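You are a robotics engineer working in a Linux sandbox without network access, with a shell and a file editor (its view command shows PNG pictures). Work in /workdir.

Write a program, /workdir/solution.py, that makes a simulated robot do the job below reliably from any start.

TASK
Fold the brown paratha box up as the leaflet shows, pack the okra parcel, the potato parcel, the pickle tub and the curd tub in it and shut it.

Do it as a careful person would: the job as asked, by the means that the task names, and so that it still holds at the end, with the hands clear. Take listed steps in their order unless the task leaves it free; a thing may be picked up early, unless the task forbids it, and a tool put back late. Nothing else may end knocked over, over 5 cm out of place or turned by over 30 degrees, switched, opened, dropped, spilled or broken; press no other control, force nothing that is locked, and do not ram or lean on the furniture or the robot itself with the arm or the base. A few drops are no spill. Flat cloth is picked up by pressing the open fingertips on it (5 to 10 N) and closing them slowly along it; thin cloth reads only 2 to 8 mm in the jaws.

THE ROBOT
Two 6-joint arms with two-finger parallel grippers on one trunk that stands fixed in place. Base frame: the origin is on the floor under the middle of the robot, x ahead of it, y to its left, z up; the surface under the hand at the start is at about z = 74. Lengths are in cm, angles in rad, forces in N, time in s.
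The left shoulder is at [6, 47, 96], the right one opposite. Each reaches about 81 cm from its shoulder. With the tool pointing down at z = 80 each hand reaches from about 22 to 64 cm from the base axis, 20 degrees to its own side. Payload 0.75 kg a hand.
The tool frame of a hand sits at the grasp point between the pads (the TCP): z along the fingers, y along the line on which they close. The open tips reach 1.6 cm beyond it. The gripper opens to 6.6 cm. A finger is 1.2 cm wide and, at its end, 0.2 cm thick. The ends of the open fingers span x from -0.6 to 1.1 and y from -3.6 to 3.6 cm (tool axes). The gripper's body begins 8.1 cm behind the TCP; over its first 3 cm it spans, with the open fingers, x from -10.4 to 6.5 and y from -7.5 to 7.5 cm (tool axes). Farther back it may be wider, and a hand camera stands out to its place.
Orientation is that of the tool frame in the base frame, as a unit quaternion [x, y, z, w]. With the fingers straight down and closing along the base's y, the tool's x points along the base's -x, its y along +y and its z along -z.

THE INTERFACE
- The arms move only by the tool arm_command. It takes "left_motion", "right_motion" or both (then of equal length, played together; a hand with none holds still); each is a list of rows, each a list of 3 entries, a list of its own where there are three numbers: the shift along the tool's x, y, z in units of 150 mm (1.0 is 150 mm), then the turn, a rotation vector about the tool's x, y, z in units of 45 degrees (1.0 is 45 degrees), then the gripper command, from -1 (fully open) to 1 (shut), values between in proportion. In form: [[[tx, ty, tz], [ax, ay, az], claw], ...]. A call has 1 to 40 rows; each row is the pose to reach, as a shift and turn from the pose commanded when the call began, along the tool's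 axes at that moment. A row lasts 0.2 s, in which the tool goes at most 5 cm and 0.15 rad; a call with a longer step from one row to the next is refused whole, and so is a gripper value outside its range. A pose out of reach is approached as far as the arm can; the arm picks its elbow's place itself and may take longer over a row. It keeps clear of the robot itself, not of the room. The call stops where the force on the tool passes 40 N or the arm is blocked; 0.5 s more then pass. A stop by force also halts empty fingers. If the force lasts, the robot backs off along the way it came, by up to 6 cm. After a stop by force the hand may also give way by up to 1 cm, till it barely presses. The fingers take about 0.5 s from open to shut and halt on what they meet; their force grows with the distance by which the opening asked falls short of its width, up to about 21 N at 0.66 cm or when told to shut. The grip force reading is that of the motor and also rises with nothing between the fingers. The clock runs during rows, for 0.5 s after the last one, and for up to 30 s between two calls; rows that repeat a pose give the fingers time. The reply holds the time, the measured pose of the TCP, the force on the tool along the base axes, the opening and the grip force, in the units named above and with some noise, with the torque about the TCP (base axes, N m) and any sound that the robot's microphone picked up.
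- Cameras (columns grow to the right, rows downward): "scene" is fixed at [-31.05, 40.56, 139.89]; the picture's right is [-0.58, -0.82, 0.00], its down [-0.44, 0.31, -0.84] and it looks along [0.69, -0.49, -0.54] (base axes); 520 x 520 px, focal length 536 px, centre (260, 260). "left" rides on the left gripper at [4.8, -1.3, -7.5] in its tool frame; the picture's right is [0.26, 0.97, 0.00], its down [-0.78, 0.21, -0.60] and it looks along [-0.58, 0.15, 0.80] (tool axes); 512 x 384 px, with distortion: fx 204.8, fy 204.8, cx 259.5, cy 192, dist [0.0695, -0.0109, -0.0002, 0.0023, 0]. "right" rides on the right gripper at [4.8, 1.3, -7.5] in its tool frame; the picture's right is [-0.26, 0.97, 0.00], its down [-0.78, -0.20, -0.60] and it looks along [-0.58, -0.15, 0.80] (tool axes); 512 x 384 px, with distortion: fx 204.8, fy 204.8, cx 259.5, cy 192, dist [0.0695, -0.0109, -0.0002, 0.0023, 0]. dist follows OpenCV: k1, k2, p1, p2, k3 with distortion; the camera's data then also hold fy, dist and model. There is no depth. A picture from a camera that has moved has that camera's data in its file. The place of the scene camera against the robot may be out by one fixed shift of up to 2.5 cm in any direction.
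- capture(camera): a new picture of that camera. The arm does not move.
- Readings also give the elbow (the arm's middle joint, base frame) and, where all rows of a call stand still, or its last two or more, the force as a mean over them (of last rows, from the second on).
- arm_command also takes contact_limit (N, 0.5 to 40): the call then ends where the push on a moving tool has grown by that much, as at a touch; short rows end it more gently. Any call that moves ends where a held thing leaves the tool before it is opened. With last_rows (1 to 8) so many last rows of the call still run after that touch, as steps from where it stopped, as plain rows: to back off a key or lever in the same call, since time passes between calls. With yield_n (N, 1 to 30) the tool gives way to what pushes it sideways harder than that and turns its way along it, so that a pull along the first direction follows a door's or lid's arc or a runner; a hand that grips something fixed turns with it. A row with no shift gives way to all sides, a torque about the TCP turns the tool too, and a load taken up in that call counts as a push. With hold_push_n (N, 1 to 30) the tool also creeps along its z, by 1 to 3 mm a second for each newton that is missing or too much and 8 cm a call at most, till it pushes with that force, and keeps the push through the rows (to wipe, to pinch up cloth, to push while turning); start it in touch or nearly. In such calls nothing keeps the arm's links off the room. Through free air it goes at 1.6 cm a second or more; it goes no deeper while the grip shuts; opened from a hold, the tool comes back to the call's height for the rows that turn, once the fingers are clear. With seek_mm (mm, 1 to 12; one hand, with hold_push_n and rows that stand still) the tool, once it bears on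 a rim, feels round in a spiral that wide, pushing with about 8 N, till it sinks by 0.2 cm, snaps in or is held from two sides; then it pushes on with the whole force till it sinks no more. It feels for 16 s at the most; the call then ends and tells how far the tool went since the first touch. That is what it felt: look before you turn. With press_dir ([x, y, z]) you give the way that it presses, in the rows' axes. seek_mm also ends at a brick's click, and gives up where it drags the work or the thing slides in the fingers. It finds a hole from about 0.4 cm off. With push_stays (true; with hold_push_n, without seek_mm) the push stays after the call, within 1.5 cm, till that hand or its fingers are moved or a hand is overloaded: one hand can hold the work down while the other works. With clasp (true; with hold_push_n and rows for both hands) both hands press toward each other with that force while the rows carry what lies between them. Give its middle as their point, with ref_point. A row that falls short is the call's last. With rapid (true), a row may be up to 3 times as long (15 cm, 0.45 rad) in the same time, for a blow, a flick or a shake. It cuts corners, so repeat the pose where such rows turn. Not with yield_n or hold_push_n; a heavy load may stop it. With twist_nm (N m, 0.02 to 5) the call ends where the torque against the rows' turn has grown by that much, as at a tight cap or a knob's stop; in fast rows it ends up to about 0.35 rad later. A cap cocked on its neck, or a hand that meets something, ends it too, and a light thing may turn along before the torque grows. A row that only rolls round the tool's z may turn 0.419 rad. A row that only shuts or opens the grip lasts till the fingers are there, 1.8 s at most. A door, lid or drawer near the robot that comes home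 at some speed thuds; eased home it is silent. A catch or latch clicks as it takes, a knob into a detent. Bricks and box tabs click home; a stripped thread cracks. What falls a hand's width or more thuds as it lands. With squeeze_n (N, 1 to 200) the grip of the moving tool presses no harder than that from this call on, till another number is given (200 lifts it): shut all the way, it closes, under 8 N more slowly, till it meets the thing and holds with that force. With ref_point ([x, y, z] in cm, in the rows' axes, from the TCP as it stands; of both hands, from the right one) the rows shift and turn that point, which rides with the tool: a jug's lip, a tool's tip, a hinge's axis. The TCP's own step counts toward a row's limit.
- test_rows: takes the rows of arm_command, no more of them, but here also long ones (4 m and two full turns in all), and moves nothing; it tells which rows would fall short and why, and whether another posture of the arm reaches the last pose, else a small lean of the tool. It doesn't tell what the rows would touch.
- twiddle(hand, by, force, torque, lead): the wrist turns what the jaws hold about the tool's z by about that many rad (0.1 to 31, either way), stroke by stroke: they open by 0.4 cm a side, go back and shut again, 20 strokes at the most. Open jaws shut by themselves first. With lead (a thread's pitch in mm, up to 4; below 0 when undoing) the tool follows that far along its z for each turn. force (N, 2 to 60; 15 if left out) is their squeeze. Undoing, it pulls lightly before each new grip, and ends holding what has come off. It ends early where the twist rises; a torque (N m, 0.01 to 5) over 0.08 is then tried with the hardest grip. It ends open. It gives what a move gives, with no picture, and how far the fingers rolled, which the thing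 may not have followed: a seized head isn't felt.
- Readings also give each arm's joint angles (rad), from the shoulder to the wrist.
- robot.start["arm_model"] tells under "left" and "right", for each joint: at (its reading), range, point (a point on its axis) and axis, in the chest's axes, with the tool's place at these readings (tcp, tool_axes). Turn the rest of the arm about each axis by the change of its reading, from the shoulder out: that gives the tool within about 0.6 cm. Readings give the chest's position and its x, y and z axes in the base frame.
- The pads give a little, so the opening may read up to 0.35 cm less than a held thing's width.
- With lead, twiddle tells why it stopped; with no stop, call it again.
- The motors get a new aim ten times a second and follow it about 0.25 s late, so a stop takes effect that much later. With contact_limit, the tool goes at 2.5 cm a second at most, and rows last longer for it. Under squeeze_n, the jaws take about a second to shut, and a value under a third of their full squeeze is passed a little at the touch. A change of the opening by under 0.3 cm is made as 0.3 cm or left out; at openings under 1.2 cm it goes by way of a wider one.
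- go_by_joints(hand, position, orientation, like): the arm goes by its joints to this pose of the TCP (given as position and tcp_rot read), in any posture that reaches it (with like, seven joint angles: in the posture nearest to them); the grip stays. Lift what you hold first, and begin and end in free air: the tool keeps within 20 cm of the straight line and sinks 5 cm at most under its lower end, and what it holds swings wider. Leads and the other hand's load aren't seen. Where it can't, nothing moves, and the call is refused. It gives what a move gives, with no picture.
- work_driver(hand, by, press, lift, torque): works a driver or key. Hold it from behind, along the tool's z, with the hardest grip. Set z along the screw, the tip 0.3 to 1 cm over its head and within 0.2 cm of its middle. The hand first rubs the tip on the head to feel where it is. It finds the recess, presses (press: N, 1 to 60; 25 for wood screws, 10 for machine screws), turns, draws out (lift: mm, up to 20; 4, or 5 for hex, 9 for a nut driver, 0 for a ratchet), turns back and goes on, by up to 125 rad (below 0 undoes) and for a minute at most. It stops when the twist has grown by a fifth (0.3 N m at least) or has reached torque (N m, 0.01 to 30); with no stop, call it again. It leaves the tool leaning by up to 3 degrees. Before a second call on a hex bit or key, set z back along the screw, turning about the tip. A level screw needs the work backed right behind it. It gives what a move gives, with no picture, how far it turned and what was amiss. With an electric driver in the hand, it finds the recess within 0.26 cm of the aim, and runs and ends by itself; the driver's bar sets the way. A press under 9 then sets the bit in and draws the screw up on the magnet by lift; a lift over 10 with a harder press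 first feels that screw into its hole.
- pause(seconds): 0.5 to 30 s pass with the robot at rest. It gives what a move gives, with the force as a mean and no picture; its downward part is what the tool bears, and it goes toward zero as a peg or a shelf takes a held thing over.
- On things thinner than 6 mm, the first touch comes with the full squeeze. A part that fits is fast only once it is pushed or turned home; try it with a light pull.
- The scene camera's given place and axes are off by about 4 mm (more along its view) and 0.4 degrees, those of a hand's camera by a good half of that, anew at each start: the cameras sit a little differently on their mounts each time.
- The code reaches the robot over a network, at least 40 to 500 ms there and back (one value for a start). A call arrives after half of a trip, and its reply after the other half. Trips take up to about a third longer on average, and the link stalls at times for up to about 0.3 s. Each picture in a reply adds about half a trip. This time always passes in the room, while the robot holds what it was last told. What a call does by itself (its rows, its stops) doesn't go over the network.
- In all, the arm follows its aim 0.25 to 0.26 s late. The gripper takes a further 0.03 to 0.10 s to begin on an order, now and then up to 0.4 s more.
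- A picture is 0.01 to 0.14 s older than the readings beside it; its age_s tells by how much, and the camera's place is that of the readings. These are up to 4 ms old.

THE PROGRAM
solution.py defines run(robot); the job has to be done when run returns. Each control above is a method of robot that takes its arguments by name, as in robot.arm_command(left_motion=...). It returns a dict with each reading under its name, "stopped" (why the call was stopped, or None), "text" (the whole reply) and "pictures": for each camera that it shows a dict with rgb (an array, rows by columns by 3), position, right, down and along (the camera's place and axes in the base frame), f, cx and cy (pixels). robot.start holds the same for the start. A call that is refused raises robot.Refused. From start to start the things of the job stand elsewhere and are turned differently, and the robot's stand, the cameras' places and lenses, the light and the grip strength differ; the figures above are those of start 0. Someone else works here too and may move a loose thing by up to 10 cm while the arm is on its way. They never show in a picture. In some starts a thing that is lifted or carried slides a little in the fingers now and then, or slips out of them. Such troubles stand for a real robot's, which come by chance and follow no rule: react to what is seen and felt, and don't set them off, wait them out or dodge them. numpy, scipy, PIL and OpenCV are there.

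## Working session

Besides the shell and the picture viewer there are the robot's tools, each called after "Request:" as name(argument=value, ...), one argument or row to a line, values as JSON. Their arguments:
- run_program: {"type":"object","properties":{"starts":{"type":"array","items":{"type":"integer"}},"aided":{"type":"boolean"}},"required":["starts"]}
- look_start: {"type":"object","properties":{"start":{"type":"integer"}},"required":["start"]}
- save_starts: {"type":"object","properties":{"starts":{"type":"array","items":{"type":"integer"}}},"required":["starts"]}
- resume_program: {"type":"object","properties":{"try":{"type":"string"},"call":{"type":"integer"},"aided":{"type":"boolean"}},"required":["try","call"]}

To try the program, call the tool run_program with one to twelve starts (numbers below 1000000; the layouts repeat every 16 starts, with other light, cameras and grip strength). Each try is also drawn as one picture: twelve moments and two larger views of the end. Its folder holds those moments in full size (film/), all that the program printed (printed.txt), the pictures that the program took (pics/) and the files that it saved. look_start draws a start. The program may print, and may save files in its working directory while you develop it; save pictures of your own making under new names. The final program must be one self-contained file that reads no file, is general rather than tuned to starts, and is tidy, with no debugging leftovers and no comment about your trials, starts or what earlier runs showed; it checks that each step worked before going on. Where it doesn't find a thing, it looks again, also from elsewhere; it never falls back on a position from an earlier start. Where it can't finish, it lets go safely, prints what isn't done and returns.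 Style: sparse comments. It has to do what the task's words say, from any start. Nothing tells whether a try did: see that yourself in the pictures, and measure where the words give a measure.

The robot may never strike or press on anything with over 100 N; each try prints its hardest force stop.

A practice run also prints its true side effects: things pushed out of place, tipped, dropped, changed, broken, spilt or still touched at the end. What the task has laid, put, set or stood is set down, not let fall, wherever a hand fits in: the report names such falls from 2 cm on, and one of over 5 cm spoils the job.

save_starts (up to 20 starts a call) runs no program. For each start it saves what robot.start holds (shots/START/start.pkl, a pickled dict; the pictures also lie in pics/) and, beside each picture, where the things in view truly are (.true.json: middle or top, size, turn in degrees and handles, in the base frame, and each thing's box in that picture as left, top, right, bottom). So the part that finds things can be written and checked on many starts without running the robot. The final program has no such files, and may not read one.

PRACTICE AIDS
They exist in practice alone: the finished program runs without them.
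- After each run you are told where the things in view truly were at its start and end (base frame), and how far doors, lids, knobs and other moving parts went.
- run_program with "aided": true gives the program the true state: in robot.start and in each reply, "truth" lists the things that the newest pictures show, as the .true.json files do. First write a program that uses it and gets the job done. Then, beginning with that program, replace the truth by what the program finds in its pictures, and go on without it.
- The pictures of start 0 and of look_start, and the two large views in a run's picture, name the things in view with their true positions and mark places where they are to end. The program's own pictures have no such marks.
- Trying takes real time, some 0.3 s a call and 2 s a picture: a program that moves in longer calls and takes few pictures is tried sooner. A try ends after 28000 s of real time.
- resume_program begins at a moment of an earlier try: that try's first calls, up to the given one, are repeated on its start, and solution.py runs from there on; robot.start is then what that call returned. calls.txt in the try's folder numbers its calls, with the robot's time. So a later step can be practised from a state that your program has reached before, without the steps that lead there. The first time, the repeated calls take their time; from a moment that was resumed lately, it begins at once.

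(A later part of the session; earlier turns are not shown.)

```bash
cd /workdir/src; cat see.py
```

```text
def box_panels():
    """name: (parent, point on the hinge, direction in which it lies flat, outline), in the axes of the box floor."""
    def both(*half):
        return list(half) + [(-x, y) for x, y in half[::-1]]

    panels = {
        "floor": (None, (0, 0), (0, 0), both((9.6, -9.95), (9.6, 9.95))),
        "front wall": ("floor", (0, 9.95), (0, 1), both((9.55, 9.95), (9.55, 15.15))),
        "wall top": ("front wall", (0, 15.15), (0, 1), both((9.24, 15.15), (9.24, 15.6))),
        "inner wall": ("wall top", (0, 15.6), (0, 1), both((9.24, 15.6), (9.24, 20.69))),
        "back wall": ("floor", (0, -9.95), (0, -1), both((9.55, -15.23), (9.55, -9.95))),
        "lid": ("back wall", (0, -15.23), (0, -1), both((9.24, -34.45), (9.24, -15.23))),
        "lid flap": ("lid", (0, -34.45), (0, -1), both((7.7, -38.94), (9.0, -34.45))),
    }
    for s, side in ((1, "left"), (-1, "right")):
        def mirrored(*points):
            return [(s * x, y) for x, y in points][::s]

        panels[side + " side"] = ("floor", (9.6 * s, 0), (s, 0), mirrored((9.6, -9.7), (14.79, -9.7), (14.79, 9.7), (9.6, 9.7)))
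        panels[side + " front ear"] = (side + " side", (0, 9.7), (0, 1),
                                       mirrored((9.8, 9.7), (14.79, 9.7), (14.79, 13.5), (13.67, 15.71), (9.8, 15.71)))
        panels[side + " back ear"] = (side + " side", (0, -9.7), (0, -1),
                                      mirrored((9.8, -15.45), (13.67, -15.45), (14.79, -13.5), (14.79, -9.7), (9.8, -9.7)))
        panels[side + " lid wing"] = ("lid", (9.24 * s, 0), (s, 0), mirrored(
            (9.24, -34.04), (13.76, -32.22), (13.76, -20.6), (12.16, -17.66), (10.56, -16.04), (9.24, -15.65)))
    return panels


class Card:
    """The box as hinged panels. Its state is x, y, lift, two tilts and the heading, then each hinge's angle."""

    PANELS = box_panels()
    NAMES = list(PANELS)

    def __init__(self):
        self.state, self.locked = np.zeros(5 + len(self.NAMES)), []
        self.hinges = [(self.NAMES.index(parent), vec(*point, 0), np.cross(vec(*out, 0), UP))
                       for parent, point, out, _ in self.PANELS.values() if parent]
        self.outlines = [np.array([(x, y, 0.0) for x, y in panel[3]]) for panel in self.PANELS.values()]
        self.bounds = np.zeros((len(self.NAMES), 6, 3))
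        edges, faces = [], []
        for k, corners in enumerate(self.outlines):
            for j, (a, b) in enumerate(zip(corners, np.roll(corners, -1, 0))):
                along, length = unit(b - a), np.linalg.norm(b - a)
                self.bounds[k, j] = along[1], -along[0], along[0] * a[1] - along[1] * a[0]
                hinged = [i for i, (parent, point, axis) in enumerate(self.hinges, 1) if k in (i, parent)
                          and np.linalg.norm(np.cross(a - point, axis)) + np.linalg.norm(np.cross(b - point, axis)) < 0.05]
                if hinged in ([], [k]):
                    edges += [(k, bool(hinged), *(a + s * along), *along) for s in np.arange(0.3, length - 0.2, 0.5)]
            grid = np.mgrid[-15:15:1.0, -39:21:1.0, 1:2].reshape(3, -1).T + (0.5, 0.3, 0)
            faces += [(k, x, y, 0) for x, y, _ in grid[(grid @ self.bounds[k, :len(corners)].T < -0.4).all(1)]]
        edges += [(0, 0, s * x, 9.51, 0, 1, 0, 0) for s in (1, -1) for x in np.arange(4, 7, 0.5)]
        edges, faces = np.array(edges), np.array(faces)
        tabs = (edges[:, 3] > 20.68) & (np.abs(np.abs(edges[:, 2]) - 5.35) < 1.75)
        edges[tabs, 3] += 0.2
        self.edge_panel, self.creased, self.edge, self.tangent = edges[:, 0].astype(int), edges[:, 1] > 0, edges[:, 2:5], edges[:, 5:]
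        self.face_panel, self.face = faces[:, 0].astype(int), faces[:, 1:]

    def index(self, name):
        return 5 + self.NAMES.index(name)

    def __getitem__(self, name):
        return math.degrees(self.state[self.index(name)])

    def __setitem__(self, name, angle):
        self.state[self.index(name)] = math.radians(angle)

    @property
    def centre(self):
        return vec(*self.state[:2], TABLE)

    @property
    def heading(self):
        return wrap(self.state[5])

    def at(self, x, y, z=0.0):
        return self.centre + self.towards(x, y, z)

    def towards(self, x, y, z=0.0):
        return rot_z(self.heading) @ vec(x, y, z)

    @property
    def place(self):
        return vec(*self.state[:2], self.heading)

    def posed(self, place=None, angles=()):
        """A copy of the box at another place (x, y, heading) or with other angles."""
        other = copy.copy(self)
        other.state = self.state.copy()
        other.state[[0, 1, 5]] = self.place if place is None else place
        for name in angles:
            other[name] = angles[name]
        return other

    def rim(self):
        return self.placed(self.edge_panel[::4], self.edge[::4])

    def frames(self, state=None):
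        state = self.state if state is None else state
        R, t = [rot((state[3], state[4], 0)) @ rot_z(state[5])], [state[:3] + (0, 0, TABLE + 0.1)]
        for (parent, point, axis), angle in zip(self.hinges, state[6:]):
            R.append(R[parent] @ rot(axis * angle))
            t.append(t[parent] + (R[parent] - R[-1]) @ point)
        return np.array(R), np.array(t)

    def placed(self, panel, points, state=None):
        R, t = self.frames(state)
        return np.einsum("...ij,...j->...i", R[panel], points) + t[panel]

    def hidden(self, points, eye, state):
        R, t = self.frames(state)
        a, b = np.einsum("kij,ki->kj", R, eye - t)[:, None], (points - t[:, None]) @ R
        hit = a + (b - a) * (a[..., 2:] / (a[..., 2:] - b[..., 2:] + 1e-12))
        hit[..., 2] = 1
        inside = (hit @ self.bounds.transpose(0, 2, 1) <= 1e-9).all(2)
        return (inside & (a[..., 2] * b[..., 2] < 0) & (np.abs(b[..., 2]) > 0.12)).any(0)

    def outline_in(self, view, state, least=0.5):
        """The edge points in view, with those of creases bent by `least`: which they are, their pixels and normals,
        and the pixels that each stands for."""
        points = self.placed(self.edge_panel, self.edge, state)
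        pixels = view.project(points)
        along = view.project(self.placed(self.edge_panel, self.edge + 0.5 * self.tangent, state)) - pixels
        length = np.linalg.norm(along, axis=1) + 1e-9
        seen = (view.sample(view.clear, pixels) > 0.5) & (points[:, 0] > TRUNK + 0.5)
        seen &= ~(self.creased & (np.abs(state[5 + self.edge_panel]) < least))
        seen[seen] = ~self.hidden(points[seen], view.p, state)
        return np.flatnonzero(seen), pixels[seen], along[seen, ::-1] * (1, -1) / length[seen, None], length[seen]

    def score(self, view, state):
        """How well a state explains the picture: edges where it has them, and card where its faces are."""
        which, pixels, normals, length = self.outline_in(view, state, 0)
        edge = view.edge_profile(pixels, normals, vec(-1.2, 0, 1.2)).max(1)
        edge = edge ** 2 / (edge ** 2 + 0.04 ** 2)
        bent = np.where(self.creased[which], np.clip(3 * np.abs(state[5 + self.edge_panel[which]]) - 0.5, 0, 1), 1)
        crowd = np.zeros(np.add(view.clear.shape, 2) // 2, np.float32)
        np.add.at(crowd, tuple(np.round(pixels[:, ::-1].T / 2).astype(int)), length * bent)
        length = length / np.maximum(view.sample(cv2.GaussianBlur(crowd, (7, 7), 1.2), pixels / 2) / np.maximum(length, 6) / 0.11, 1)
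        gain = bent * (edge - np.where(self.creased[which], C1, 0.4)) + (1 - bent) * np.minimum(C0 - edge, 0)
        return gain @ length + 4 * np.minimum(view.card_at(self.placed(self.face_panel, self.face, state)), 0).sum()

    def matches(self, view, state, window):
        """The picture's edges near those of the box: the points, where they are seen, the normals and the weights."""
        which, pixels, normals, _ = self.outline_in(view, state)
        offsets = np.linspace(-window, window, int(4 * window) + 1)
        profile = view.edge_profile(pixels, normals, offsets)
        best = (profile / (1 + (offsets / window) ** 2)).argmax(1)
        strength = profile[np.arange(len(best)), best]
        found = (strength > 0.03) & (best > 0) & (best < len(offsets) - 1)
        return which, pixels + offsets[best, None] * normals, normals, found * np.minimum(strength / 0.08, 1)

    def misfit(self, view, state, which, goal, normals):
        return ((view.project(self.placed(self.edge_panel[which], self.edge[which], state)) - goal) * normals).sum(1)

    def refine(self, views, state, spread, windows, first=None):
        """Draws the edges onto those of the pictures; `spread` tells how far each part of the state may be off `first`.
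        Also gives the points found in the last picture, and their share."""
        free, first = np.flatnonzero(spread), state if first is None else first
        for window in windows:
            matches = [self.matches(view, state, window) for view in views]
            error, *moved = [np.concatenate([self.misfit(view, state + d, *match[:3]) for view, match in zip(views, matches)])
                             for d in [0, *1e-4 * np.eye(len(state))[free]]]
            slopes, scale = (moved - error).T / 1e-4, max(0.7, window / 4)
            prior, step = (4 * scale / spread[free]) ** 2, np.zeros(len(free))
            for k in range(6):
                weight = np.concatenate([match[3] for match in matches]) / (1 + ((error + slopes @ step) / scale / (1 + 2 / 2 ** k)) ** 2)
                step = -np.linalg.solve(slopes.T * weight @ slopes + np.diag(prior), slopes.T * weight @ error + prior * (state - first)[free])
            state = state.copy()
            state[free] += step
        *points, weight = matches[-1]
        good = (np.abs(self.misfit(views[-1], state, *points)) < 1.2) & (weight > 0)
        return state, [part[good] for part in points], good.sum() / max(len(good), 1)

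    def search(self, views, state, turn, reach):
        """The place where the card's outline, cast on the table, covers most of the brown in the pictures."""
        cell, half = 0.5, 90
        size = half + int(reach / cell)
        grid = np.mgrid[-size:size + 1, -size:size + 1, 0:1].reshape(3, -1).T * cell + (state[0], state[1], TABLE)
        brown = sum(view.card_at(grid) for view in views).reshape(2 * size + 1, -1)
        best, eye = (-np.inf, state), views[0].p
        for angle in np.radians(np.arange(-turn, turn + 1, 2.5)):
            trial = state + angle * np.eye(len(state))[5]
            shadow = np.zeros((2 * half + 1,) * 2, np.float32)
            for k, corners in enumerate(self.outlines):
                rays = self.placed(k, corners, trial) - eye
                cast = eye + rays * ((TABLE - eye[2]) / np.minimum(rays[:, 2:], -3))
                cv2.fillConvexPoly(shadow, np.round((cast[:, 1::-1] - state[1::-1]) / cell + half).astype(np.int32), 1.0)
            _, top, _, (j, i) = cv2.minMaxLoc(cv2.matchTemplate(brown.astype(np.float32), shadow, cv2.TM_CCORR))
            if top > best[0]:
                trial[:2] += (vec(i, j) + half - size) * cell
                best = top, trial
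        return best[1]

    def merit(self, views, state):
        """The score of a state, less what it costs to differ from what was expected."""
        doubt = 35 * np.minimum(np.abs(state - self.state)[6:], 0.4).sum() + 4 * min(np.linalg.norm((state - self.state)[:2]), 4)
        return sum(self.score(view, state) for view in views) - doubt

    def scan(self, views, state, name, low, high):
        trials = np.tile(state, (len(range(low, high + 1, 4)) + 1, 1))
        trials[1:, self.index(name)] = np.radians(range(low, high + 1, 4))
        return max(trials, key=lambda trial: self.merit(views, trial))

    def track(self, views, unsure):
        """Updates the state from pictures; `unsure` gives the range of each hinge that has been worked on.
        Returns the share of the edges in the last picture that were found."""
        spread = np.r_[3, 3, 0, 0, 0, 0.2, np.full(len(self.hinges), 0.03)]
        spread[[self.index(name) for name in self.locked]] = 0
        spread[[self.index(name) for name in unsure]] = 0.12
        results = []
        for windows in ((7, 5), (20, 14, 9, 5), None):
            if not windows and max(result[:2] for result in results)[1] > 0.93:
                break
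            state = self.state if windows else self.search(views[-1:], self.state, 30, 13)
            state = self.refine(views, state, spread * (np.arange(len(spread)) < 6), windows or (14, 9, 5))[0]
            if any(np.abs(state - result[3]).max() < 0.1 for result in results):
                continue
            start = state
            for _ in range(2 if unsure else 1):
                for name, (low, high) in unsure.items():
                    state = self.scan(views, state, name, low, high)
                first = np.where(np.abs(state - self.state) < 0.2, self.state, state)
                state, _, share = self.refine(views, state, spread, (7, 4, 3, 2), first)
            results.append((self.merit(views, state), share, state, start))
        _, share, self.state, _ = max(results, key=lambda result: result[0])
        return share


class View:
    """A picture of a hand's camera, rid of its distortion, with the camera's true place."""

    FINGERS = ([(194, 166), (200, 180), (160, 383), (0, 383), (0, 246)], [(328, 132), (511, 138), (511, 383), (462, 383), (328, 150)])

    def __init__(self, picture, arm, tints):
        self.arm, self.joints = arm, picture["joints"]
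        u, _, vt = np.linalg.svd(np.column_stack([picture["right"], picture["down"], picture["along"]]))
        self.read = np.array(picture["position"], float), u @ vt
        self.place()
        self.focal, self.middle = vec(picture["f"], picture["fy"]), vec(picture["cx"], picture["cy"])
        K = np.array([[self.focal[0], 0, self.middle[0]], [0, self.focal[1], self.middle[1]], [0, 0, 1]])
        raw = np.asarray(picture["rgb"], np.uint8)
        maps = cv2.initUndistortRectifyMap(K, np.array(picture["dist"], float), None, K, raw.shape[1::-1], cv2.CV_32FC1)
        self.rgb = cv2.remap(raw, *maps, cv2.INTER_CUBIC, borderMode=cv2.BORDER_REPLICATE)
        clear = np.ones(raw.shape[:2], np.uint8)
        for finger in np.array(self.FINGERS):
            cv2.fillPoly(clear, [finger if picture["camera"] == "right" else finger * (-1, 1) + (516, 0)], 0)
        clear = self.open = cv2.remap(cv2.erode(clear, np.ones((21, 21))), *maps, cv2.INTER_NEAREST)

        logs = np.log(cv2.GaussianBlur(self.rgb.astype(np.float32), (0, 0), 0.8) + 4)
        light, red, yellow = logs.mean(2), logs[..., 0] - logs[..., 1], logs[..., 1] - logs[..., 2]
        lit = (clear > 0) & (light > 3.7)
        tints += np.histogram2d(red[lit], yellow[lit], 100, [(-0.3, 0.7)] * 2)[0]
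        counts = cv2.GaussianBlur(tints, (0, 0), 2)
        tint = np.add(np.unravel_index((counts[25:, 22:] * counts[:-25, :-22]).argmax(), (75, 78)), (25.5, 22.5)) / 100 - 0.3
        red, yellow = red - float(tint[0]), yellow - float(tint[1])
        warmth = red + yellow
        card = (warmth > -0.2) & (warmth < 0.55) & (np.abs(red - 0.7 * yellow) < 0.14)
        light -= np.median(light[card & lit]) if (card & lit).sum() > 2000 else np.median(light[lit]) + 0.15
        dark = cv2.morphologyEx(np.uint8(light < -1.0), cv2.MORPH_OPEN, np.ones((7, 7)))
        self.clear = np.int8(cv2.erode(clear, np.ones((5, 5)), borderValue=0) > cv2.dilate(dark, np.ones((11, 11))))
        self.evidence = np.where(card, self.clear, -self.clear)
        off = np.hypot(*(cv2.GaussianBlur(c, (0, 0), 1) for c in (red + 0.25, yellow + 0.22)))
        self.bare = self.clear * (off < 0.06) * (light < 0.4)

        near = cv2.dilate(cv2.medianBlur(np.uint8(card), 3), np.ones((5, 5))) * np.float32(self.clear)
        slopes = [[cv2.Sobel(c, cv2.CV_32F, *d, scale=0.125) for d in ((1, 0), (0, 1))] for c in (light, 1.2 * warmth)]
        self.tensor = [cv2.GaussianBlur(sum(s[i] * s[j] for s in slopes), (0, 0), 0.9) * near for i, j in ((0, 0), (0, 1), (1, 1))]
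        self.colours = light, red, yellow

    def slim(self):
        """Keeps only what the map of the table is made of."""
        self.rgb = self.tensor = self.colours = None

    def place(self, error=None):
        self.p, self.R = self.arm.camera(self.joints, *self.read, error)

    def project(self, points):
        q = (points - self.p) @ self.R
        return np.where(q[..., 2:] > 1, q[..., :2] / np.maximum(q[..., 2:], 1) * self.focal + self.middle, -1e3)

    def cast(self, pixels, height):
        """Where the rays through these pixels meet a level plane."""
        flat = (np.asarray(pixels, float) - self.middle) / self.focal
        rays = np.concatenate([flat, np.ones_like(flat[..., :1])], -1) @ self.R.T
        return self.p + rays * (height - self.p[2]) / np.minimum(rays[..., 2:], -1e-3)

    @staticmethod
    def sample(image, pixels):
        return map_coordinates(image, [pixels[..., 1], pixels[..., 0]], np.float32, order=1)

    def card_at(self, points):
        """1 where card is seen, -1 where something else is, and 0 where the robot is in the way."""
        return self.sample(self.evidence, self.project(points)) * (points[..., 0] > TRUNK + 0.5)

    def edge_profile(self, pixels, normals, offsets):
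        along = pixels[:, None] + offsets[:, None] * normals[:, None]
        xx, xy, yy = (self.sample(image, along) for image in self.tensor)
        x, y = normals[:, :1], normals[:, 1:]
        return np.sqrt(np.maximum(x * x * xx + 2 * x * y * xy + y * y * yy, 0))
```

```bash
cd /workdir/src; cat shop.py room.py
```

```text
class Balked(Exception):
    """A hand was stopped on its way."""


class Crease:
    """Hand poses at a crease of the box; `out` points along the flat flap. One fingertip is inside, one outside."""

    def __init__(self, card, point, out, side, skew=0):
        self.point, self.out, self.side, self.skew = card.at(*point), card.towards(*out), side, skew

    def offset(self, finger, gap):
        return vec(0.4 - np.clip(self.skew / 20, -0.5, 0.5), -finger * self.side * gap / 2, 1.55)

    def pose(self, finger, along, height, lean, gap, ask=None):
        """The inner (-1) or outer (1) fingertip, or their middle (0), at this place."""
        upright = axes(-UP, -self.side * self.out) @ rot_y(math.radians(self.skew))
        R = rot(np.cross(self.out, UP) * math.radians(lean)) @ upright
        return self.point + along * self.out + height * UP - R @ self.offset(finger, gap), R, gap if ask is None else ask

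    def between(self, outer, inner, less=0.0):
        span = np.subtract(outer, inner)
        gap = np.linalg.norm(span)
        return self.pose(1, *outer, math.degrees(math.atan2(span[1], span[0])), gap, max(0.01, gap - less))


class Work:
    """A step on the box, with the hand poses and box shapes that it needs. The first pose is the one to look from."""

    hand, tries = "right", 4
    options, shapes, unsure = [(0,)], [{}], {}

    def __init__(self, shop):
        self.shop, self.rig, self.card = shop, shop.rig, shop.card
        self.handicap = dict.fromkeys(self.options, 0.0)
        self.trim = np.zeros(3)

    def cost(self, option):
        return self.handicap[option] + abs(option[0]) / 25

    def liking(self, places):
        return 0.0

    def setback(self):
        return 0.3

    def lookouts(self, *option):
        return self.poses(self.card, *option)[:1]

    def check(self, option):
        self.shop.hover(self, option)
        return self.done()

    def go(self, *ways, hand=None, **options):
        if not self.rig.go(hand or self.hand, *ways, **options):
            raise Balked

    def move(self, *ways, hand=None, **options):
        if not self.rig.move(hand or self.hand, *ways, **options):
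            raise Balked

    def tip(self, k, finger):
        p, R = self.rig.pose(self.hand)
        d = p + R @ k.offset(finger, self.rig.gap(self.hand)) - k.point
        return d @ k.out, d[2]

    def bear(self, k, ways, want, gain=0.0, **options):
        """Follows waypoints while the inner fingertip presses; the push is trimmed towards the wanted force."""
        rig = self.rig
        done = rig.move(self.hand, *ways, step=1.0, turn=0.06, push=want + self.trim, at=k.offset(-1, rig.gap(self.hand)), **options)
        if done:
            self.trim = self.trim + gain * np.clip(want + rig.force(self.hand), -8, 8)
        return done


class Drag(Work):
    """Takes a raised side by its faces and slides the box."""

    options = list(itertools.product((0, 15, -15), (0, 5, -5), (1, -1)))

    def cost(self, option):
        raised = self.card["left side" if option[2] > 0 else "right side"] > 55
        return super().cost(option) + abs(option[1]) / 10 + (option[2] < 0) / 2 if raised else np.inf

    def poses(self, card, skew, along, sign):
        k = Crease(card, (9.6 * sign, along), (sign, 0), sign, skew)
        return [("right", *k.pose(0, 0, height, 0, 5)[:2]) for height in (13, 1.5)]

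    def lookouts(self, *option):
        (hand, p, R), _ = self.poses(self.card, *option)
        return [(hand, p + self.card.towards(-aside * option[2], 0, 3), R) for aside in (8, 4, 0)]

    def along(self, places, option):
        return [self.poses(self.card.posed(place), *option)[1] for place in places]

    def do(self, place, skew, along, sign):
        rig, card, name = self.rig, self.card, "left side" if sign > 0 else "right side"
        k = Crease(card, (9.6 * sign, along), (sign, 0), sign, skew)
        middle = 2.6 * math.cos(math.radians(card[name]))
        self.go(k.pose(0, middle, 7.5, 0, 5), k.pose(0, middle, 1.5, 0, 5), squeeze_n=200)
        self.move(k.pose(0, 0, 1.5, 0, 0.3, 0), step=0.4)
        rig.grip(self.hand, 0)
        ways = [pose[1:] for pose in self.along(np.linspace(card.place, place, 5)[1:], (skew, along, sign))]
        self.shop.touched({name: (50, 100)})
        self.go(*ways, step=2.0, turn=0.06)
        card.state[[0, 1, 5]] = place
        rig.grip(self.hand, 5)
        self.move((ways[-1][0] + 7 * UP, ways[-1][1]))


class Shop:
    """Brings the box to where a step can be done, looks at it, and has the step done until it shows."""

    PLACES = np.mgrid[24:53:1.0, -44:-3:1.5, -0.7:0.71:0.07].reshape(3, -1).T

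    def __init__(self, rig, eyes, room):
        self.rig, self.eyes, self.card, self.room = rig, eyes, eyes.card, room
        self.unsure, self.fresh = {}, False

    @property
    def over(self):
        """A height at which the hands pass over the box."""
        return max(self.card.rim()[:, 2].max() + 5.5, TABLE + 11)

    def reach(self, poses, places):
        """By about how many cm the hands can pass through these poses, shifted and turned by each of the places."""
        turn, shift = rot_z(places[:, 2]), places * (1, 1, 0)
        slack, spins = np.full(len(places), 2.0), {hand: np.zeros(len(places)) for hand in HANDS}
        for hand, p, R in poses:
            live, arm = slack > -2, self.rig.arms[hand]
            p, R = turn[live] @ p + shift[live], turn[live] @ R
            spin = arm.joints_for(p, R)[0][:, 5]
            wound, spins[hand][live] = np.abs(spin - spins[hand][live]) > math.pi, spin
            slack[live] = np.minimum(slack[live], np.where(wound, -5, self.room.hand_slack(arm, p, R)))
        return slack

    def slack(self, work, option, places):
        return self.reach(work.poses(self.card.posed(np.zeros(3)), *option), places)

    def room_for(self, shapes, places):
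        rims = np.vstack([self.card.posed(np.zeros(3), shape).rim()[::2] for shape in shapes])
        return self.room.box_slack(rims @ rot_z(places[:, 2]).swapaxes(1, 2) + (places * (1, 1, 0))[:, None])

    def rate(self, work, places):
        """The best option for each place, with its slack and its merit."""
        slack = np.array([self.slack(work, option, places) for option in work.options])
        merit = np.minimum(slack, 0.7 + 0.4 * (slack - 0.7)) + 3 * np.minimum(slack - 0.2, 0)
        merit -= np.array([work.cost(option) for option in work.options])[:, None]
        best, each = merit.argmax(0), np.arange(len(places))
        return best, slack[best, each], merit[best, each]

    def plan(self, work):
        """Where to slide the box for a step and how to hold it for that; None if it is best left where it is."""
        here, drag = self.card.place[None], Drag(self)
        (_, (slack,), (merit,)), room = self.rate(work, here), self.room_for(work.shapes, here)[0]
        if min(slack, room + 0.5) > 0 and merit + work.liking(here) > -1.2:
            return None
        start = np.array([self.slack(drag, option, here)[0] - 10 * np.isinf(drag.cost(option)) for option in drag.options])
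        if start.max() < -1:
            return None
        drag.options = [option for option, slack in zip(drag.options, start) if slack >= min(start.max(), 0.3)]
        rooms = self.room_for([{}] + work.shapes, self.PLACES)
        places, rooms = self.PLACES[rooms > -1], rooms[rooms > -1]
        _, _, merits = self.rate(work, places)
        holds, _, holding = self.rate(drag, places)
        merits += work.liking(places) + 3 * np.minimum(rooms - 0.5, 0) + 0.3 * np.minimum(rooms, 2.5) + np.minimum(holding, 0)
        merits -= np.linalg.norm((places - here) * (1, 1, 20), axis=1) / 40
        least = min(self.room_for([{}], here)[0], 0) - 0.3
        for k in np.argsort(-merits)[:1500]:
            if merits[k] < merit + work.liking(here) + 3 * min(room, 0) + 0.5:
                break
            way, hold = np.linspace(here[0], places[k], 9), drag.options[holds[k]]
            if self.room_for([{}], way[1:]).min() > least:
                if self.reach(drag.along(way, hold), np.zeros((1, 3))) > min(start.max(), 0) - 0.3:
                    return places[k], hold
        return None

    def vantage(self, hand, target, wish):
        """The pose nearest to a wished place from which a hand's camera faces the target."""
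        ps = wish + np.mgrid[-12:13:3, -12:13:3, 0:1].reshape(3, -1).T
        options = [(p, self.eyes.facing(p, target, roll), roll) for p in ps for roll in range(-90, 91, 30)]
        p, R, roll = (np.array(column) for column in zip(*options))
        slack = np.minimum(self.room.hand_slack(self.rig.arms[hand], p, R), 10 * (-0.55 - R[:, 2, 2]))
        best = (20 * np.minimum(slack - 1, 0) - np.linalg.norm(p - wish, axis=1) - np.abs(roll) / 20).argmax()
        return p[best], R[best]

    def fly(self, hand, p, R, gap=FULL_GAP):
        if not self.rig.fly(hand, p, R, gap, self.over):
            raise Balked

    def touched(self, hinges):
        self.unsure.update(hinges)
        self.fresh = False

    def track(self, hand):
        return self.card.track(self.eyes.view(hand), {name: span for name, span in self.unsure.items() if name not in self.card.locked})

    def watch(self, hand):
        """Updates the box from a hand's camera; looks from elsewhere if it is not plainly where it was thought to be."""
        card, was = self.card, self.card.state.copy()
        share = self.track(hand)
        if share < 0.7 or np.abs((card.state - was)[[0, 1, 5]] * (1, 1, 8)).max() > 3:
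            sign = 1 if hand == "left" else -1
            for aside in ((-6, 10 * sign), (4, 14 * sign), (-8, 0), None):
                if aside is None:
                    raise Trouble("the box was lost from sight")
                if share < 0.55:
                    card.state = was.copy()
                wish = vec(*(card.centre[:2] + aside), max(self.over + 4, TABLE + 24))
                self.fly(hand, *self.vantage(hand, card.at(0, -3), wish))
                share = self.track(hand)
                if share >= 0.55:
                    break
        self.unsure, self.fresh = {}, True

    def lookout(self, work, option):
        poses = work.lookouts(*option)
        return next((pose for pose in poses if self.room.hand_slack(self.rig.arms[pose[0]], *pose[1:]) > 0.2), poses[-1])

    def hover(self, work, option):
        """Looks at the box from near where the hand is going to work, unless it has just done so."""
        for attempt in range(3):
            hand, p, R = self.lookout(work, option)
            p0, R0 = self.rig.goal(hand)
            self.rig.park(HANDS[hand == "left"], self.over)
            if np.linalg.norm(p - p0) > 4 or np.linalg.norm(rotvec(R0.T @ R)) > 0.45:
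                self.fly(hand, p, R)
                self.fresh = False
            if self.fresh or attempt == 2:
                return
            self.watch(hand)

    def approach(self, work):
        for attempt in range(4):
            plan = self.plan(work) if attempt < 3 else None
            if plan:
                drag = Drag(self)
                self.hover(drag, plan[1])
                drag.do(plan[0], *plan[1])
            option = work.options[self.rate(work, self.card.place[None])[0][0]]
            before = self.slack(work, option, self.card.place[None])[0]
            if before > -1.5:
                self.hover(work, option)
                if self.slack(work, option, self.card.place[None])[0] > min(before, 0.3) - 0.6:
                    return option
        raise Trouble("there is no place for the box at which the hands reach to " + work.title)

    def withdraw(self):
        """Lets go and lifts both hands off the box."""
        for hand in HANDS:
            p, R = self.rig.pose(hand)
            if p[2] < self.over - 1:
                gap = min(self.rig.gap(hand) + 1.5, FULL_GAP)
                self.rig.move(hand, *[(p, R, gap)] * 3)
                back = p - 4 * R[:, 2]
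                self.rig.move(hand, (back, R), (vec(*back[:2], max(self.over, back[2])), R), step=2)

    def carry_out(self, work):
        for _ in range(work.tries):
            try:
                option = self.approach(work)
                self.touched(work.unsure)
                work.do(*option)
                if work.check(option):
                    return
                work.handicap[option] += work.setback()
            except Balked:
                self.fresh = False
                self.withdraw()
        raise Trouble("could not " + work.title)


class Room:
    """A map of the table: its near edge, and how far each place is from what stands on it."""

    CELLS = np.mgrid[0:101, -100:61, TABLE:TABLE + 1].transpose(1, 2, 3, 0)[:, :, 0]
    HAND = np.vstack([Arm.BODY, [(0.4, 3.5, 1.6), (0.4, -3.5, 1.6), (0.4, 5, -3), (0.4, -5, -3)]])

    def __init__(self, views, card):
        seen, bare, brown = (sum(view.sample(getattr(view, kind), view.project(self.CELLS)) > 0.5 for view in views)
                             for kind in ("clear", "bare", "evidence"))
        table = bare > 0.3 * seen
        under = card.hidden((self.CELLS - UP).reshape(-1, 3), card.at(0, 0, 1e4), card.state).reshape(seen.shape)
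        free = table | ((cv2.dilate(np.uint8(under), np.ones((5, 5))) > 0) & (bare + brown > 0.5 * seen))
        self.edge = np.median(cv2.medianBlur(np.uint8(free), 3)[:, 30:130].argmax(0))
        free[:int(self.edge) + 3] = True
        free = cv2.morphologyEx(cv2.medianBlur(np.uint8(free), 3), cv2.MORPH_CLOSE, np.ones((3, 3)))
        free = cv2.morphologyEx(free, cv2.MORPH_OPEN, np.ones((5, 5))) > 0
        self.distance = np.where(free, distance_transform_edt(free) - 0.5, 0.5 - distance_transform_edt(~free))

    def clearance(self, points):
        """Takes things to rise from their outline no more steeply than the leaflet's stand."""
        level = map_coordinates(self.distance, [points[..., 0], points[..., 1] + 100], order=1, mode="nearest")
        return (level + 0.73 * (points[..., 2] - TABLE)).min(-1)

    def hand_slack(self, arm, p, R):
        points = p[..., None, :] + self.HAND @ R.swapaxes(-1, -2)
        backed = np.where(points[..., 2] < TABLE + 0.6, points[..., 0] - self.edge - 1, np.inf).min(-1)
        return np.minimum.reduce([arm.slack(p, R), self.clearance(points) - 0.5, backed])

    def box_slack(self, points):
        off_trunk = np.where(points[..., 2] > TABLE + 0.7, points[..., 0] - TRUNK - 1.2, np.inf).min(-1)
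        return np.minimum.reduce([self.clearance(points) - 0.5, off_trunk, points[..., 0].mean(-1) - self.edge - 3.5])
```

```bash
cd /workdir/src; cat works.py
```

```text
def flap_edge(width, angle):
    """The outer lower edge of a raised flap: how far out from its crease and how high."""
    a = math.radians(angle)
    return vec(width * math.cos(a) + 0.1 * math.sin(a), width * math.sin(a) - 0.1 * math.cos(a) + 0.1)


class Fold(Work):
    """Overbends a flap in strokes: one fingertip holds the card down, the other finger moves the flap."""

    LEAN, tries = 48, 10

    def __init__(self, shop, name, middle, out, side, width, peak, enough, spots):
        self.name, self.middle, self.out, self.side = name, middle, out, side
        self.width, self.peak, self.enough, self.spots = width, peak, enough, spots
        self.title, self.unsure, self.shapes = "fold the " + name, {name: (0, 111)}, [{name: 20}, {name: 90}]
        self.options = list(itertools.product((0, 10, -10, 20, -20), spots))
        self.reached = self.began = 0
        super().__init__(shop)

    def cost(self, option):
        return super().cost(option) + 0.15 * self.spots.index(option[1])

    def crease(self, card, skew, spot):
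        return Crease(card, np.add(self.middle, spot * np.abs(self.out[::-1])), self.out, self.side, skew)

    def poses(self, card, *option):
        k = self.crease(card, *option)
        poses = [k.pose(0, 1, 14, 0, FULL_GAP), k.pose(1, flap_edge(self.width, self.rest())[0] + 0.3, 0.2, 0, FULL_GAP)]
        poses += [k.pose(-1, -inside, 0.2, lean, gap) for inside, lean, gap in ((1, 14, 6), (3, 24, 6), (1, 36, 5), (3, 48, 5), (4, 48, 1))]
        return [(self.hand, p, R) for p, R, _ in poses]

    def lookouts(self, *option):
        """A low flap shows its angle best from outside, a steep one from inside."""
        k, rest = self.crease(self.card, *option), self.rest()
        asides = () if rest < 3 else ((8, 16, 0), (7, 15, 14), (4, 14, 14)) if rest < 45 else ((-9, 17, 0), (-7, 15, -12), (-4, 15, 0))
        return [(self.hand, *k.pose(0, *aside, FULL_GAP)[:2]) for aside in asides + ((1, 14, 0),)]

    def rest(self):
        return max(self.card[self.name], 0)

    def load(self):
        """How far what the flap carries stands out beyond its edge, and how high."""
        return 0.0, 0.0

    def done(self):
        return self.rest() > self.enough and (self.reached > self.peak - 9 or self.began > self.enough)

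    def setback(self):
        return 0.3 * (self.rest() < self.began + 5)

    def do(self, *option):
        rig, hand = self.rig, self.hand
        k, self.began = self.crease(self.card, *option), self.rest()
        rest = self.began if self.began > 6 else 0
        inside, depth = self.take(k, rest)
        self.reached = self.bend(k, rest, inside, depth) if rest or rig.squeeze(hand) > 3.5 else 0
        springs_to = self.card[self.name] = max(rest, 0.61 * (self.reached - 16))
        along, fingers = self.tip(k, -1)[0], rig.pose(hand)[1][:, 2]
        lean = math.degrees(math.atan2(fingers @ k.out, -fingers[2]))
        rows = rig.rows(hand, [k.pose(-1, along, 0.3, lean, rig.gap(hand)), k.pose(-1, along, 0.5, lean, FULL_GAP)], 0.35)
        away = [k.pose(-1, along, 1.0, max(0, min(lean, springs_to - 80)), FULL_GAP),
                k.pose(-1, along + 0.3, 8 + 0.6 * self.load()[1], 0, FULL_GAP), self.shop.lookout(self, option)[1:]]
        if self.reached > 130:
            self.shop.touched({name: (-28, 0) for name, panel in Card.PANELS.items() if panel[0] == self.name})
        if not rig.play(hand, rig.rows(hand, away, after=rows)):
            raise Balked

    def take(self, k, rest):
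        """Sets the fingers astride the flap; tells how far inside the one stands and how deep the other has the edge."""
        rig, hand = self.rig, self.hand
        (out, depth), (overhang, rim) = flap_edge(self.width, rest), self.load()
        end = flap_edge(self.width, self.peak)
        gap = min(FULL_GAP, out + max(3.2, 0.5 - end[0] - end[1] * math.tan(math.radians(self.LEAN))))
        lean = -2.2 if depth < 0.9 else 0
        if depth + rim < 1.5:
            self.go(k.pose(1, out + 0.3, depth + 2.5, lean, gap), k.pose(1, out + 0.3, 0.45, lean, gap), within=0.08, squeeze_n=200)
            inside = gap - out - 0.3
        else:
            far = max(out, 0.1) + overhang
            self.go(k.pose(1, far + 0.9, depth + rim + 2.5, lean, gap), k.pose(1, far + 0.9, 0.8, lean, gap), squeeze_n=200)
            self.go(k.pose(1, far - 0.2, 0.6, lean, gap), step=0.45)
            k.point = k.point + (self.tip(k, 1)[0] - far - 0.05) * k.out
            inside = rig.gap(hand) - far
        self.trim = np.zeros(3)
        for force in (4, 12):
            self.bear(k, [k.pose(-1, -inside, 0.17, lean, rig.gap(hand), gap)] * 2, -force * UP)
        if lean < 0:
            lowest = self.tip(k, 1)[1]
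            while lean < 1.5 and self.tip(k, 1)[1] < lowest + 0.012:
                lowest, lean = min(lowest, self.tip(k, 1)[1]), lean + 0.25
                self.bear(k, [k.pose(-1, -inside, 0.17, lean, rig.gap(hand), gap)], -16 * UP)
        if depth < 1.5:
            self.bear(k, [k.pose(-1, -inside, 0.17, lean, inside + out, inside + out - 0.6)] * 3, -18 * UP, squeeze_n=9)
            k.point = k.point + (self.tip(k, 1)[0] - out + 0.05) * k.out
        if self.tip(k, -1)[1] > 0.9:
            raise Balked
        return -self.tip(k, -1)[0], depth - self.tip(k, 1)[1]

    def bend(self, k, rest, inside, depth):
        """Leans the hand inwards and closes it as the flap goes over, till it slips or jams; tells the angle reached."""
        rig, gentle = self.rig, inside < 2.15
        steps = []
        for angle in np.arange(rest + 3, min(self.peak, 51 if not rest else 40 + 24 * inside if gentle else 180) + 1, 3.0):
            reach = flap_edge(self.width, angle) + (inside, -0.17)
            span, slope = np.linalg.norm(reach), math.degrees(math.atan2(reach[1], reach[0]))
            lean = max(slope - math.degrees(math.asin(min(1, depth / span))), angle - 80, 0)
            if lean > self.LEAN and angle - self.LEAN < 42:
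                break
            lean = min(lean, self.LEAN)
            gap = span * math.cos(math.radians(slope - lean))
            if angle > 90 + lean:
                gap = (inside * math.sin(math.radians(angle)) + 0.17) / math.sin(math.radians(angle - lean))
            steps.append((angle, k.pose(-1, -inside, 0.17, lean, gap, max(0.01, gap - (0.8 if gentle else 0.35)))))
        reached, least = rest, np.inf
        for group in np.array_split(np.arange(len(steps)), len(steps) // 4 or 1):
            angles, ways = zip(*(steps[i] for i in group)) if len(group) else ([rest], [])
            if not self.bear(k, ways, -26 * UP - 4 * k.out, 0.5, squeeze_n=10 if not rest else 12 if gentle else 200):
                break
            if not rest and rig.squeeze(self.hand) < 1:
                break
            lag = (rig.pose(self.hand)[0] - rig.goal(self.hand)[0]) @ k.out
            if angles[-1] < 105 and lag > least + 0.45:
                break
            reached, least = angles[-1], min(least, lag)
        return reached


class FrontWall(Fold):
    """Raises the front wall, with its inner wall already bent, far enough for a finger to get under it."""

    def __init__(self, shop):
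        super().__init__(shop, "front wall", (0, 9.95), (0, 1), -1, 5.72, 68, 22, (-2, 0, 2))
        self.unsure = {"front wall": (0, 60)}
        self.shapes = [{}]

    def load(self):
        return max(0, 5.1 * math.cos(math.radians(self.rest() + self.card["wall top"] + self.card["inner wall"] + 2))), 5.1

    def done(self):
        return self.rest() > self.enough


class Ear(Work):
    """Turns an ear in: one fingertip stands inside the corner, the other sweeps round it."""

    ANCHOR, PEAK = vec(-2.3, -2.6), 135
    options = [(0, 1), (0, -1)]

    def __init__(self, shop, sx, sy):
        self.signs = vec(sx, sy)
        self.name = "%s %s ear" % ("left" if sx > 0 else "right", "front" if sy > 0 else "back")
        self.title, self.unsure = "turn in the " + self.name, {self.name: (0, 111)}
        super().__init__(shop)

    def cost(self, option):
        return super().cost(option) + 0.5 * (option[1] < 0)

    def pose(self, card, way, anchor, finger, height):
        span = np.subtract(finger, anchor)
        k = Crease(card, self.signs * np.add(anchor, (9.6, 9.7)), self.signs * unit(span), -way * self.signs[1])
        return k, k.pose(-1, 0, height, 4, min(FULL_GAP, np.linalg.norm(span)))

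    def sweep(self, angle):
        clear = 0.85 - 0.75 * min(1, angle / 110)
        return (3.0 + 0.6 * angle / self.PEAK) * polar(angle + 90) + clear * polar(angle)

    def poses(self, card, _, way):
        stations = [((2.7, 1.8), 14), ((2.7, 1.8), 0.2)] + [(self.sweep(angle), 0.2) for angle in (0, 70, self.PEAK)]
        return [(self.hand, *self.pose(card, way, self.ANCHOR, *station)[1][:2]) for station in stations]

    def done(self):
        return self.card[self.name] > 55

    def do(self, _, way):
        def pose(finger, height, anchor=self.ANCHOR):
            return self.pose(self.card, way, anchor, finger, height)

        self.go(*(pose((2.7, 1.8), height, (-1.9, -2.9))[1] for height in (7, 1.0)), squeeze_n=200)
        k, down = pose((1.6, 2.7), 0.17)
        self.trim = np.zeros(3)
        self.bear(k, [pose((1.6, 2.7), 0.6)[1], down], -4 * UP)
        self.bear(k, [down] * 2, -14 * UP)
        steps = [pose(self.sweep(angle), 0.17) for angle in range(0, self.PEAK + 1, 15)]
        for i in range(0, len(steps), 2):
            self.bear(steps[i][0], [step[1] for step in steps[i:i + 2]], -18 * UP, 0.5)
        k, eased = pose((-1.2, 3.5), 0.17)
        self.bear(k, [eased], -6 * UP)
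        self.card[self.name] = 72
        self.move(pose((-1.2, 3.5), 1)[1], pose((-1.2, 3.5), 8)[1])


class Roll(Work):
    """The right hand holds the floor down; the left raises the front wall, rolls the inner wall over and pinches
    both together. Then the right presses on their top till the tabs click."""

    hand, title = "left", "roll the front wall over and latch it"
    options = list(itertools.product((-25, -15, -33), (12, 0, 22)))
    unsure = {"front wall": (15, 65)}
    LOCKS = ["front wall", "wall top", "inner wall", "left side", "right side", "left front ear", "right front ear"]

    def cost(self, option):
        return self.handicap[option] + abs(option[0] + 25) / 12 + abs(option[1] - 12) / 25

    @staticmethod
    def creases(card, skew, hold_skew):
        return Crease(card, (-1.5, 9.95), (0, 1), -1, skew), Crease(card, (1.5, -7.5), (1, 0), -1, hold_skew), Crease(card, (7, 9.6), (1, 0), -1)

    @staticmethod
    def under(angle, clear=0.0):
        """The place of a fingertip whose finger bears the front wall at this angle."""
        steep = max(angle, 55)
        along, height = 5.72 * polar(angle) - 1.4 * polar(steep) + (0.1 + clear) * polar(steep - 90)
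        return vec(along, max(height + 0.1, 0.55))

    @staticmethod
    def rolling(k, angle):
        """One finger behind the front wall, the other tip on the inner wall as it points down by this angle."""
        s = np.clip(angle / 60, 0, 1)
        inner = vec(0.3 - 0.75 * s, 5.75 - 0.45 * s) - 4 * polar(angle) + 0.1 * polar(angle + 90)
        lean, along = math.radians(np.interp(angle, (-15, 40, 70, 90), (33, 22, 10, 4))), 0.4 - 0.3 * s
        return k.between(vec(along, inner[1] - (along - inner[0]) * math.tan(lean)), inner, 0.2)

    @staticmethod
    def pinching(k):
        return k.pose(1, 0.1, 1.0, -1, 0.65, 0)

    def poses(self, card, *option):
        k, hold, top = self.creases(card, *option)
        left = [k.pose(1, *self.under(angle, 0.7), lean, FULL_GAP) for angle, lean in ((25, -35), (86, -43))]
        left += [self.rolling(k, angle) for angle in (-15, 40, 90)] + [self.pinching(k)]
        right = [hold.pose(0, 0, height, 0, 3) for height in (15, 0.2)] + [top.pose(0, 0, height, -30, 0) for height in (9, 5.5)]
        return [("right", p, R) for p, R, _ in right] + [("left", p, R) for p, R, _ in left]

    def done(self):
        return bool(self.card.locked)

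    def follow(self, ways, trimmed, **options):
        """Moves on by a little; what the hand falls short of along some directions is added to the next move."""
        self.move(*[(p + self.trim, R, gap) for p, R, gap in ways], step=0.5, **options)
        lack = ways[-1][0] - self.rig.pose(self.hand)[0]
        self.trim = self.trim + 0.6 * sum(np.clip(lack @ direction, -0.5, 0.5) * direction for direction in trimmed)
        if lack[2] < -1.3:
            raise Balked

    def do(self, *option):
        rig, card, shop = self.rig, self.card, self.shop
        _, hold, _ = self.creases(card, *option)
        self.go(hold.pose(0, 0, 8, 0, 3), hold.pose(0, 0, 1, 0, 3), hand="right")
        for force in (5, 20):
            self.move(*[hold.pose(0, 0, 0.2, 0, 3)] * 2, hand="right", push=-force * UP, at=hold.offset(0, 3))
        shop.fly("left", *shop.vantage("left", card.at(0, 8), card.at(-5, 23, 21)))
        if shop.track("left") < 0.5:
            raise Balked
        k, _, top = self.creases(card, *option)
        first = self.under(card["front wall"], 0.7)
        shop.fly("left", *k.pose(1, *(first + 7 * polar(55)), -35, FULL_GAP))
        self.go(k.pose(1, *first, -35, FULL_GAP), step=2, squeeze_n=200)
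        self.trim, clicks = np.zeros(3), rig.clicks
        for angles in np.array_split(np.linspace(card["front wall"], 75, 9), 3) + [(80,), (83,), (85,), (86,)]:
            self.follow([k.pose(1, *self.under(angle), np.interp(angle, (60, 83), (-35, -43)), FULL_GAP) for angle in angles], (k.out, UP))
        card["front wall"] = 48
        self.follow([k.pose(1, *self.under(86), -42, 5.6)] * 2, (k.out, UP))
        for angles in np.split(np.arange(-15, 91, 5), (1, 2, 3, 4, 5, 7, 9, 12, 15, 18, 21)):
            self.follow([self.rolling(k, angle) for angle in angles], (k.out,), push=-3 * UP)
        card["wall top"] = 28
        self.move(*[self.pinching(k)] * 3, squeeze_n=7)
        self.latch(top)
        if rig.clicks > clicks:
            card.locked = self.LOCKS
            for name in self.LOCKS:
                card[name] = 90
        rig.grip("left", 3 if card.locked else FULL_GAP)
        self.move(k.pose(0, -0.2, 11, -10, rig.opening["left"]))

    def latch(self, top):
        (p, R), clicks = self.rig.goal("right"), self.rig.clicks
        self.go((p + 9 * UP, R), top.pose(0, 0, 9, -30, 0), top.pose(0, 0, 6.4, -30, 0), hand="right", within=0.08)
        for force in (3, 12, 20, 27, 33, 38, 44, 50, 50):
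            self.rig.move("right", *[top.pose(0, 0, 5.5, -30, 0)] * 2, push=-force * UP)
            if self.rig.clicks > clicks + 1:
                break
        self.move(top.pose(0, 0, 9, -30, 0), hand="right")


class Held(Work):
    """A step for which the left hand holds the box by its front wall."""

    def holding(self, card, skew, height, gap=2.2):
        return Crease(card, (-2.5, 9.72), (0, 1), -1, skew).pose(0, 0, height, 0, gap)

    def cost(self, option):
        return self.handicap[option] + abs(option[0] + 20) / 25

    def poses(self, card, skew, *option):
        look = Crease(card, (-5, -14), (0, -1), 1).pose(0, 0, 17, 0, 0)
        return ([("right", p, R) for p, R, _ in [look] + self.reaching(card, *option)]
                + [("left", *self.holding(card, skew, height)[:2]) for height in (11, 2.5)])

    def do(self, skew, *option):
        rig, shop = self.rig, self.shop
        shop.fly("left", *self.holding(self.card, skew, 11))
        for height in (7, 2.5):
            self.go(self.holding(self.card, skew, height), hand="left")
        rig.grip("left", 0, squeeze_n=200)
        if not 0.2 < rig.gap("left") < 1.2 or shop.track("right") < 0.5:
            raise Balked
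        self.work(*option)
        p, R = rig.goal("left")
        rig.grip("left", 2.2)
        self.move((p + 8 * UP, R), hand="left")


class BackEars(Held):
    """Overbends the back ears, so that they rest out of the back wall's way."""

    title = "set the back ears square"
    options = list(itertools.product((-25, -12, -35), (-12, 0, 12), (25, 12, 0)))
    unsure = {"left back ear": (50, 111), "right back ear": (50, 111)}

    def cost(self, option):
        return super().cost(option) + abs(option[1] + 12) / 60 + abs(option[2] - 25) / 60

    @staticmethod
    def pushing(card, sign, skew, angle, height=3.7, clear=0.0):
        normal = polar(-angle)
        x, y = 3.2 * polar(-angle - 90) + normal * (0.1 + clear + vec(0.6, 0.45))
        return Crease(card, (sign * (9.6 + x), y - 9.7), (0, -1), 1, skew).pose(0, 0, height, 0, 0)

    def reaching(self, card, *skews):
        return [self.pushing(card, sign, skew, angle) for sign, skew in zip((1, -1), skews) for angle in (70, 166)]

    def done(self):
        return min(self.card[name] for name in self.unsure) > 81

    def work(self, *skews):
        for sign, skew, name in zip((1, -1), skews, self.unsure):
            first = min(self.card[name], 70)
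            self.go(*(self.pushing(self.card, sign, skew, first, height, 1) for height in (9, 3.7)))
            self.move(*(self.pushing(self.card, sign, skew, angle) for angle in (80, 95, 110, 125, 140, 155, 166)), step=0.6)
            self.card[name] = 90
            self.move(*(self.pushing(self.card, sign, skew, *way) for way in ((130,), (90,), (80, 3.7, 0.5), (80, 9, 0.5))), step=1.5)


class BackWall(Held):
    """Takes the lid by its flap and swings it over the box, which creases the back wall."""

    title = "raise the back wall"
    options = list(itertools.product((-25, -12, -35), (0, 12, -12)))
    shapes = [{"back wall": 10}, {"back wall": 90}]
    unsure = {"back wall": (0, 60), "lid": (-30, 30), "lid flap": (40, 100)}

    def cost(self, option):
        return super().cost(option) + abs(option[1]) / 25

    @staticmethod
    def swung(card, skew, angle, gap=0, up=0.0, pull=-0.15):
        flap = (24.5 + pull) * polar(angle) + (2.4 + up) * polar(min(angle + 63, 135))
        return Crease(card, (0, -9.95), (0, -1), 1, skew).pose(0, *flap, min(angle - 27, 45), gap)

    def reaching(self, card, skew):
        return [self.swung(card, skew, angle) for angle in range(0, 104, 17)]

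    def done(self):
        return lid_end(self.card)[1] > 2.2

    def work(self, skew):
        card = self.card
        first = math.degrees(math.atan2(*lid_end(card)[::-1]))
        self.shop.fly("right", *self.swung(card, skew, first, 3, 9, 0))
        self.go(self.swung(card, skew, first, 3, 0, 0), step=2)
        self.rig.grip("right", 0, squeeze_n=200)
        self.move(*(self.swung(card, skew, angle) for angle in np.linspace(first, 103, 21)))
        self.move(*(self.swung(card, skew, angle) for angle in range(95, 29, -5)))
        self.rig.grip("right", 3)
        card["back wall"], card["lid"] = 20, -2
        self.move(self.swung(card, skew, 30, 3, 6))


def on_lid(wall, lid, distance, off=0.0):
    """A place on the lid's outside, as seen along the back wall's lower crease."""
    return 5.28 * polar(wall) + distance * polar(wall + lid) + off * polar(wall + lid - 90) + (0, 0.1)


def lid_end(card):
    return on_lid(card["back wall"], card["lid"], 19.22)
```

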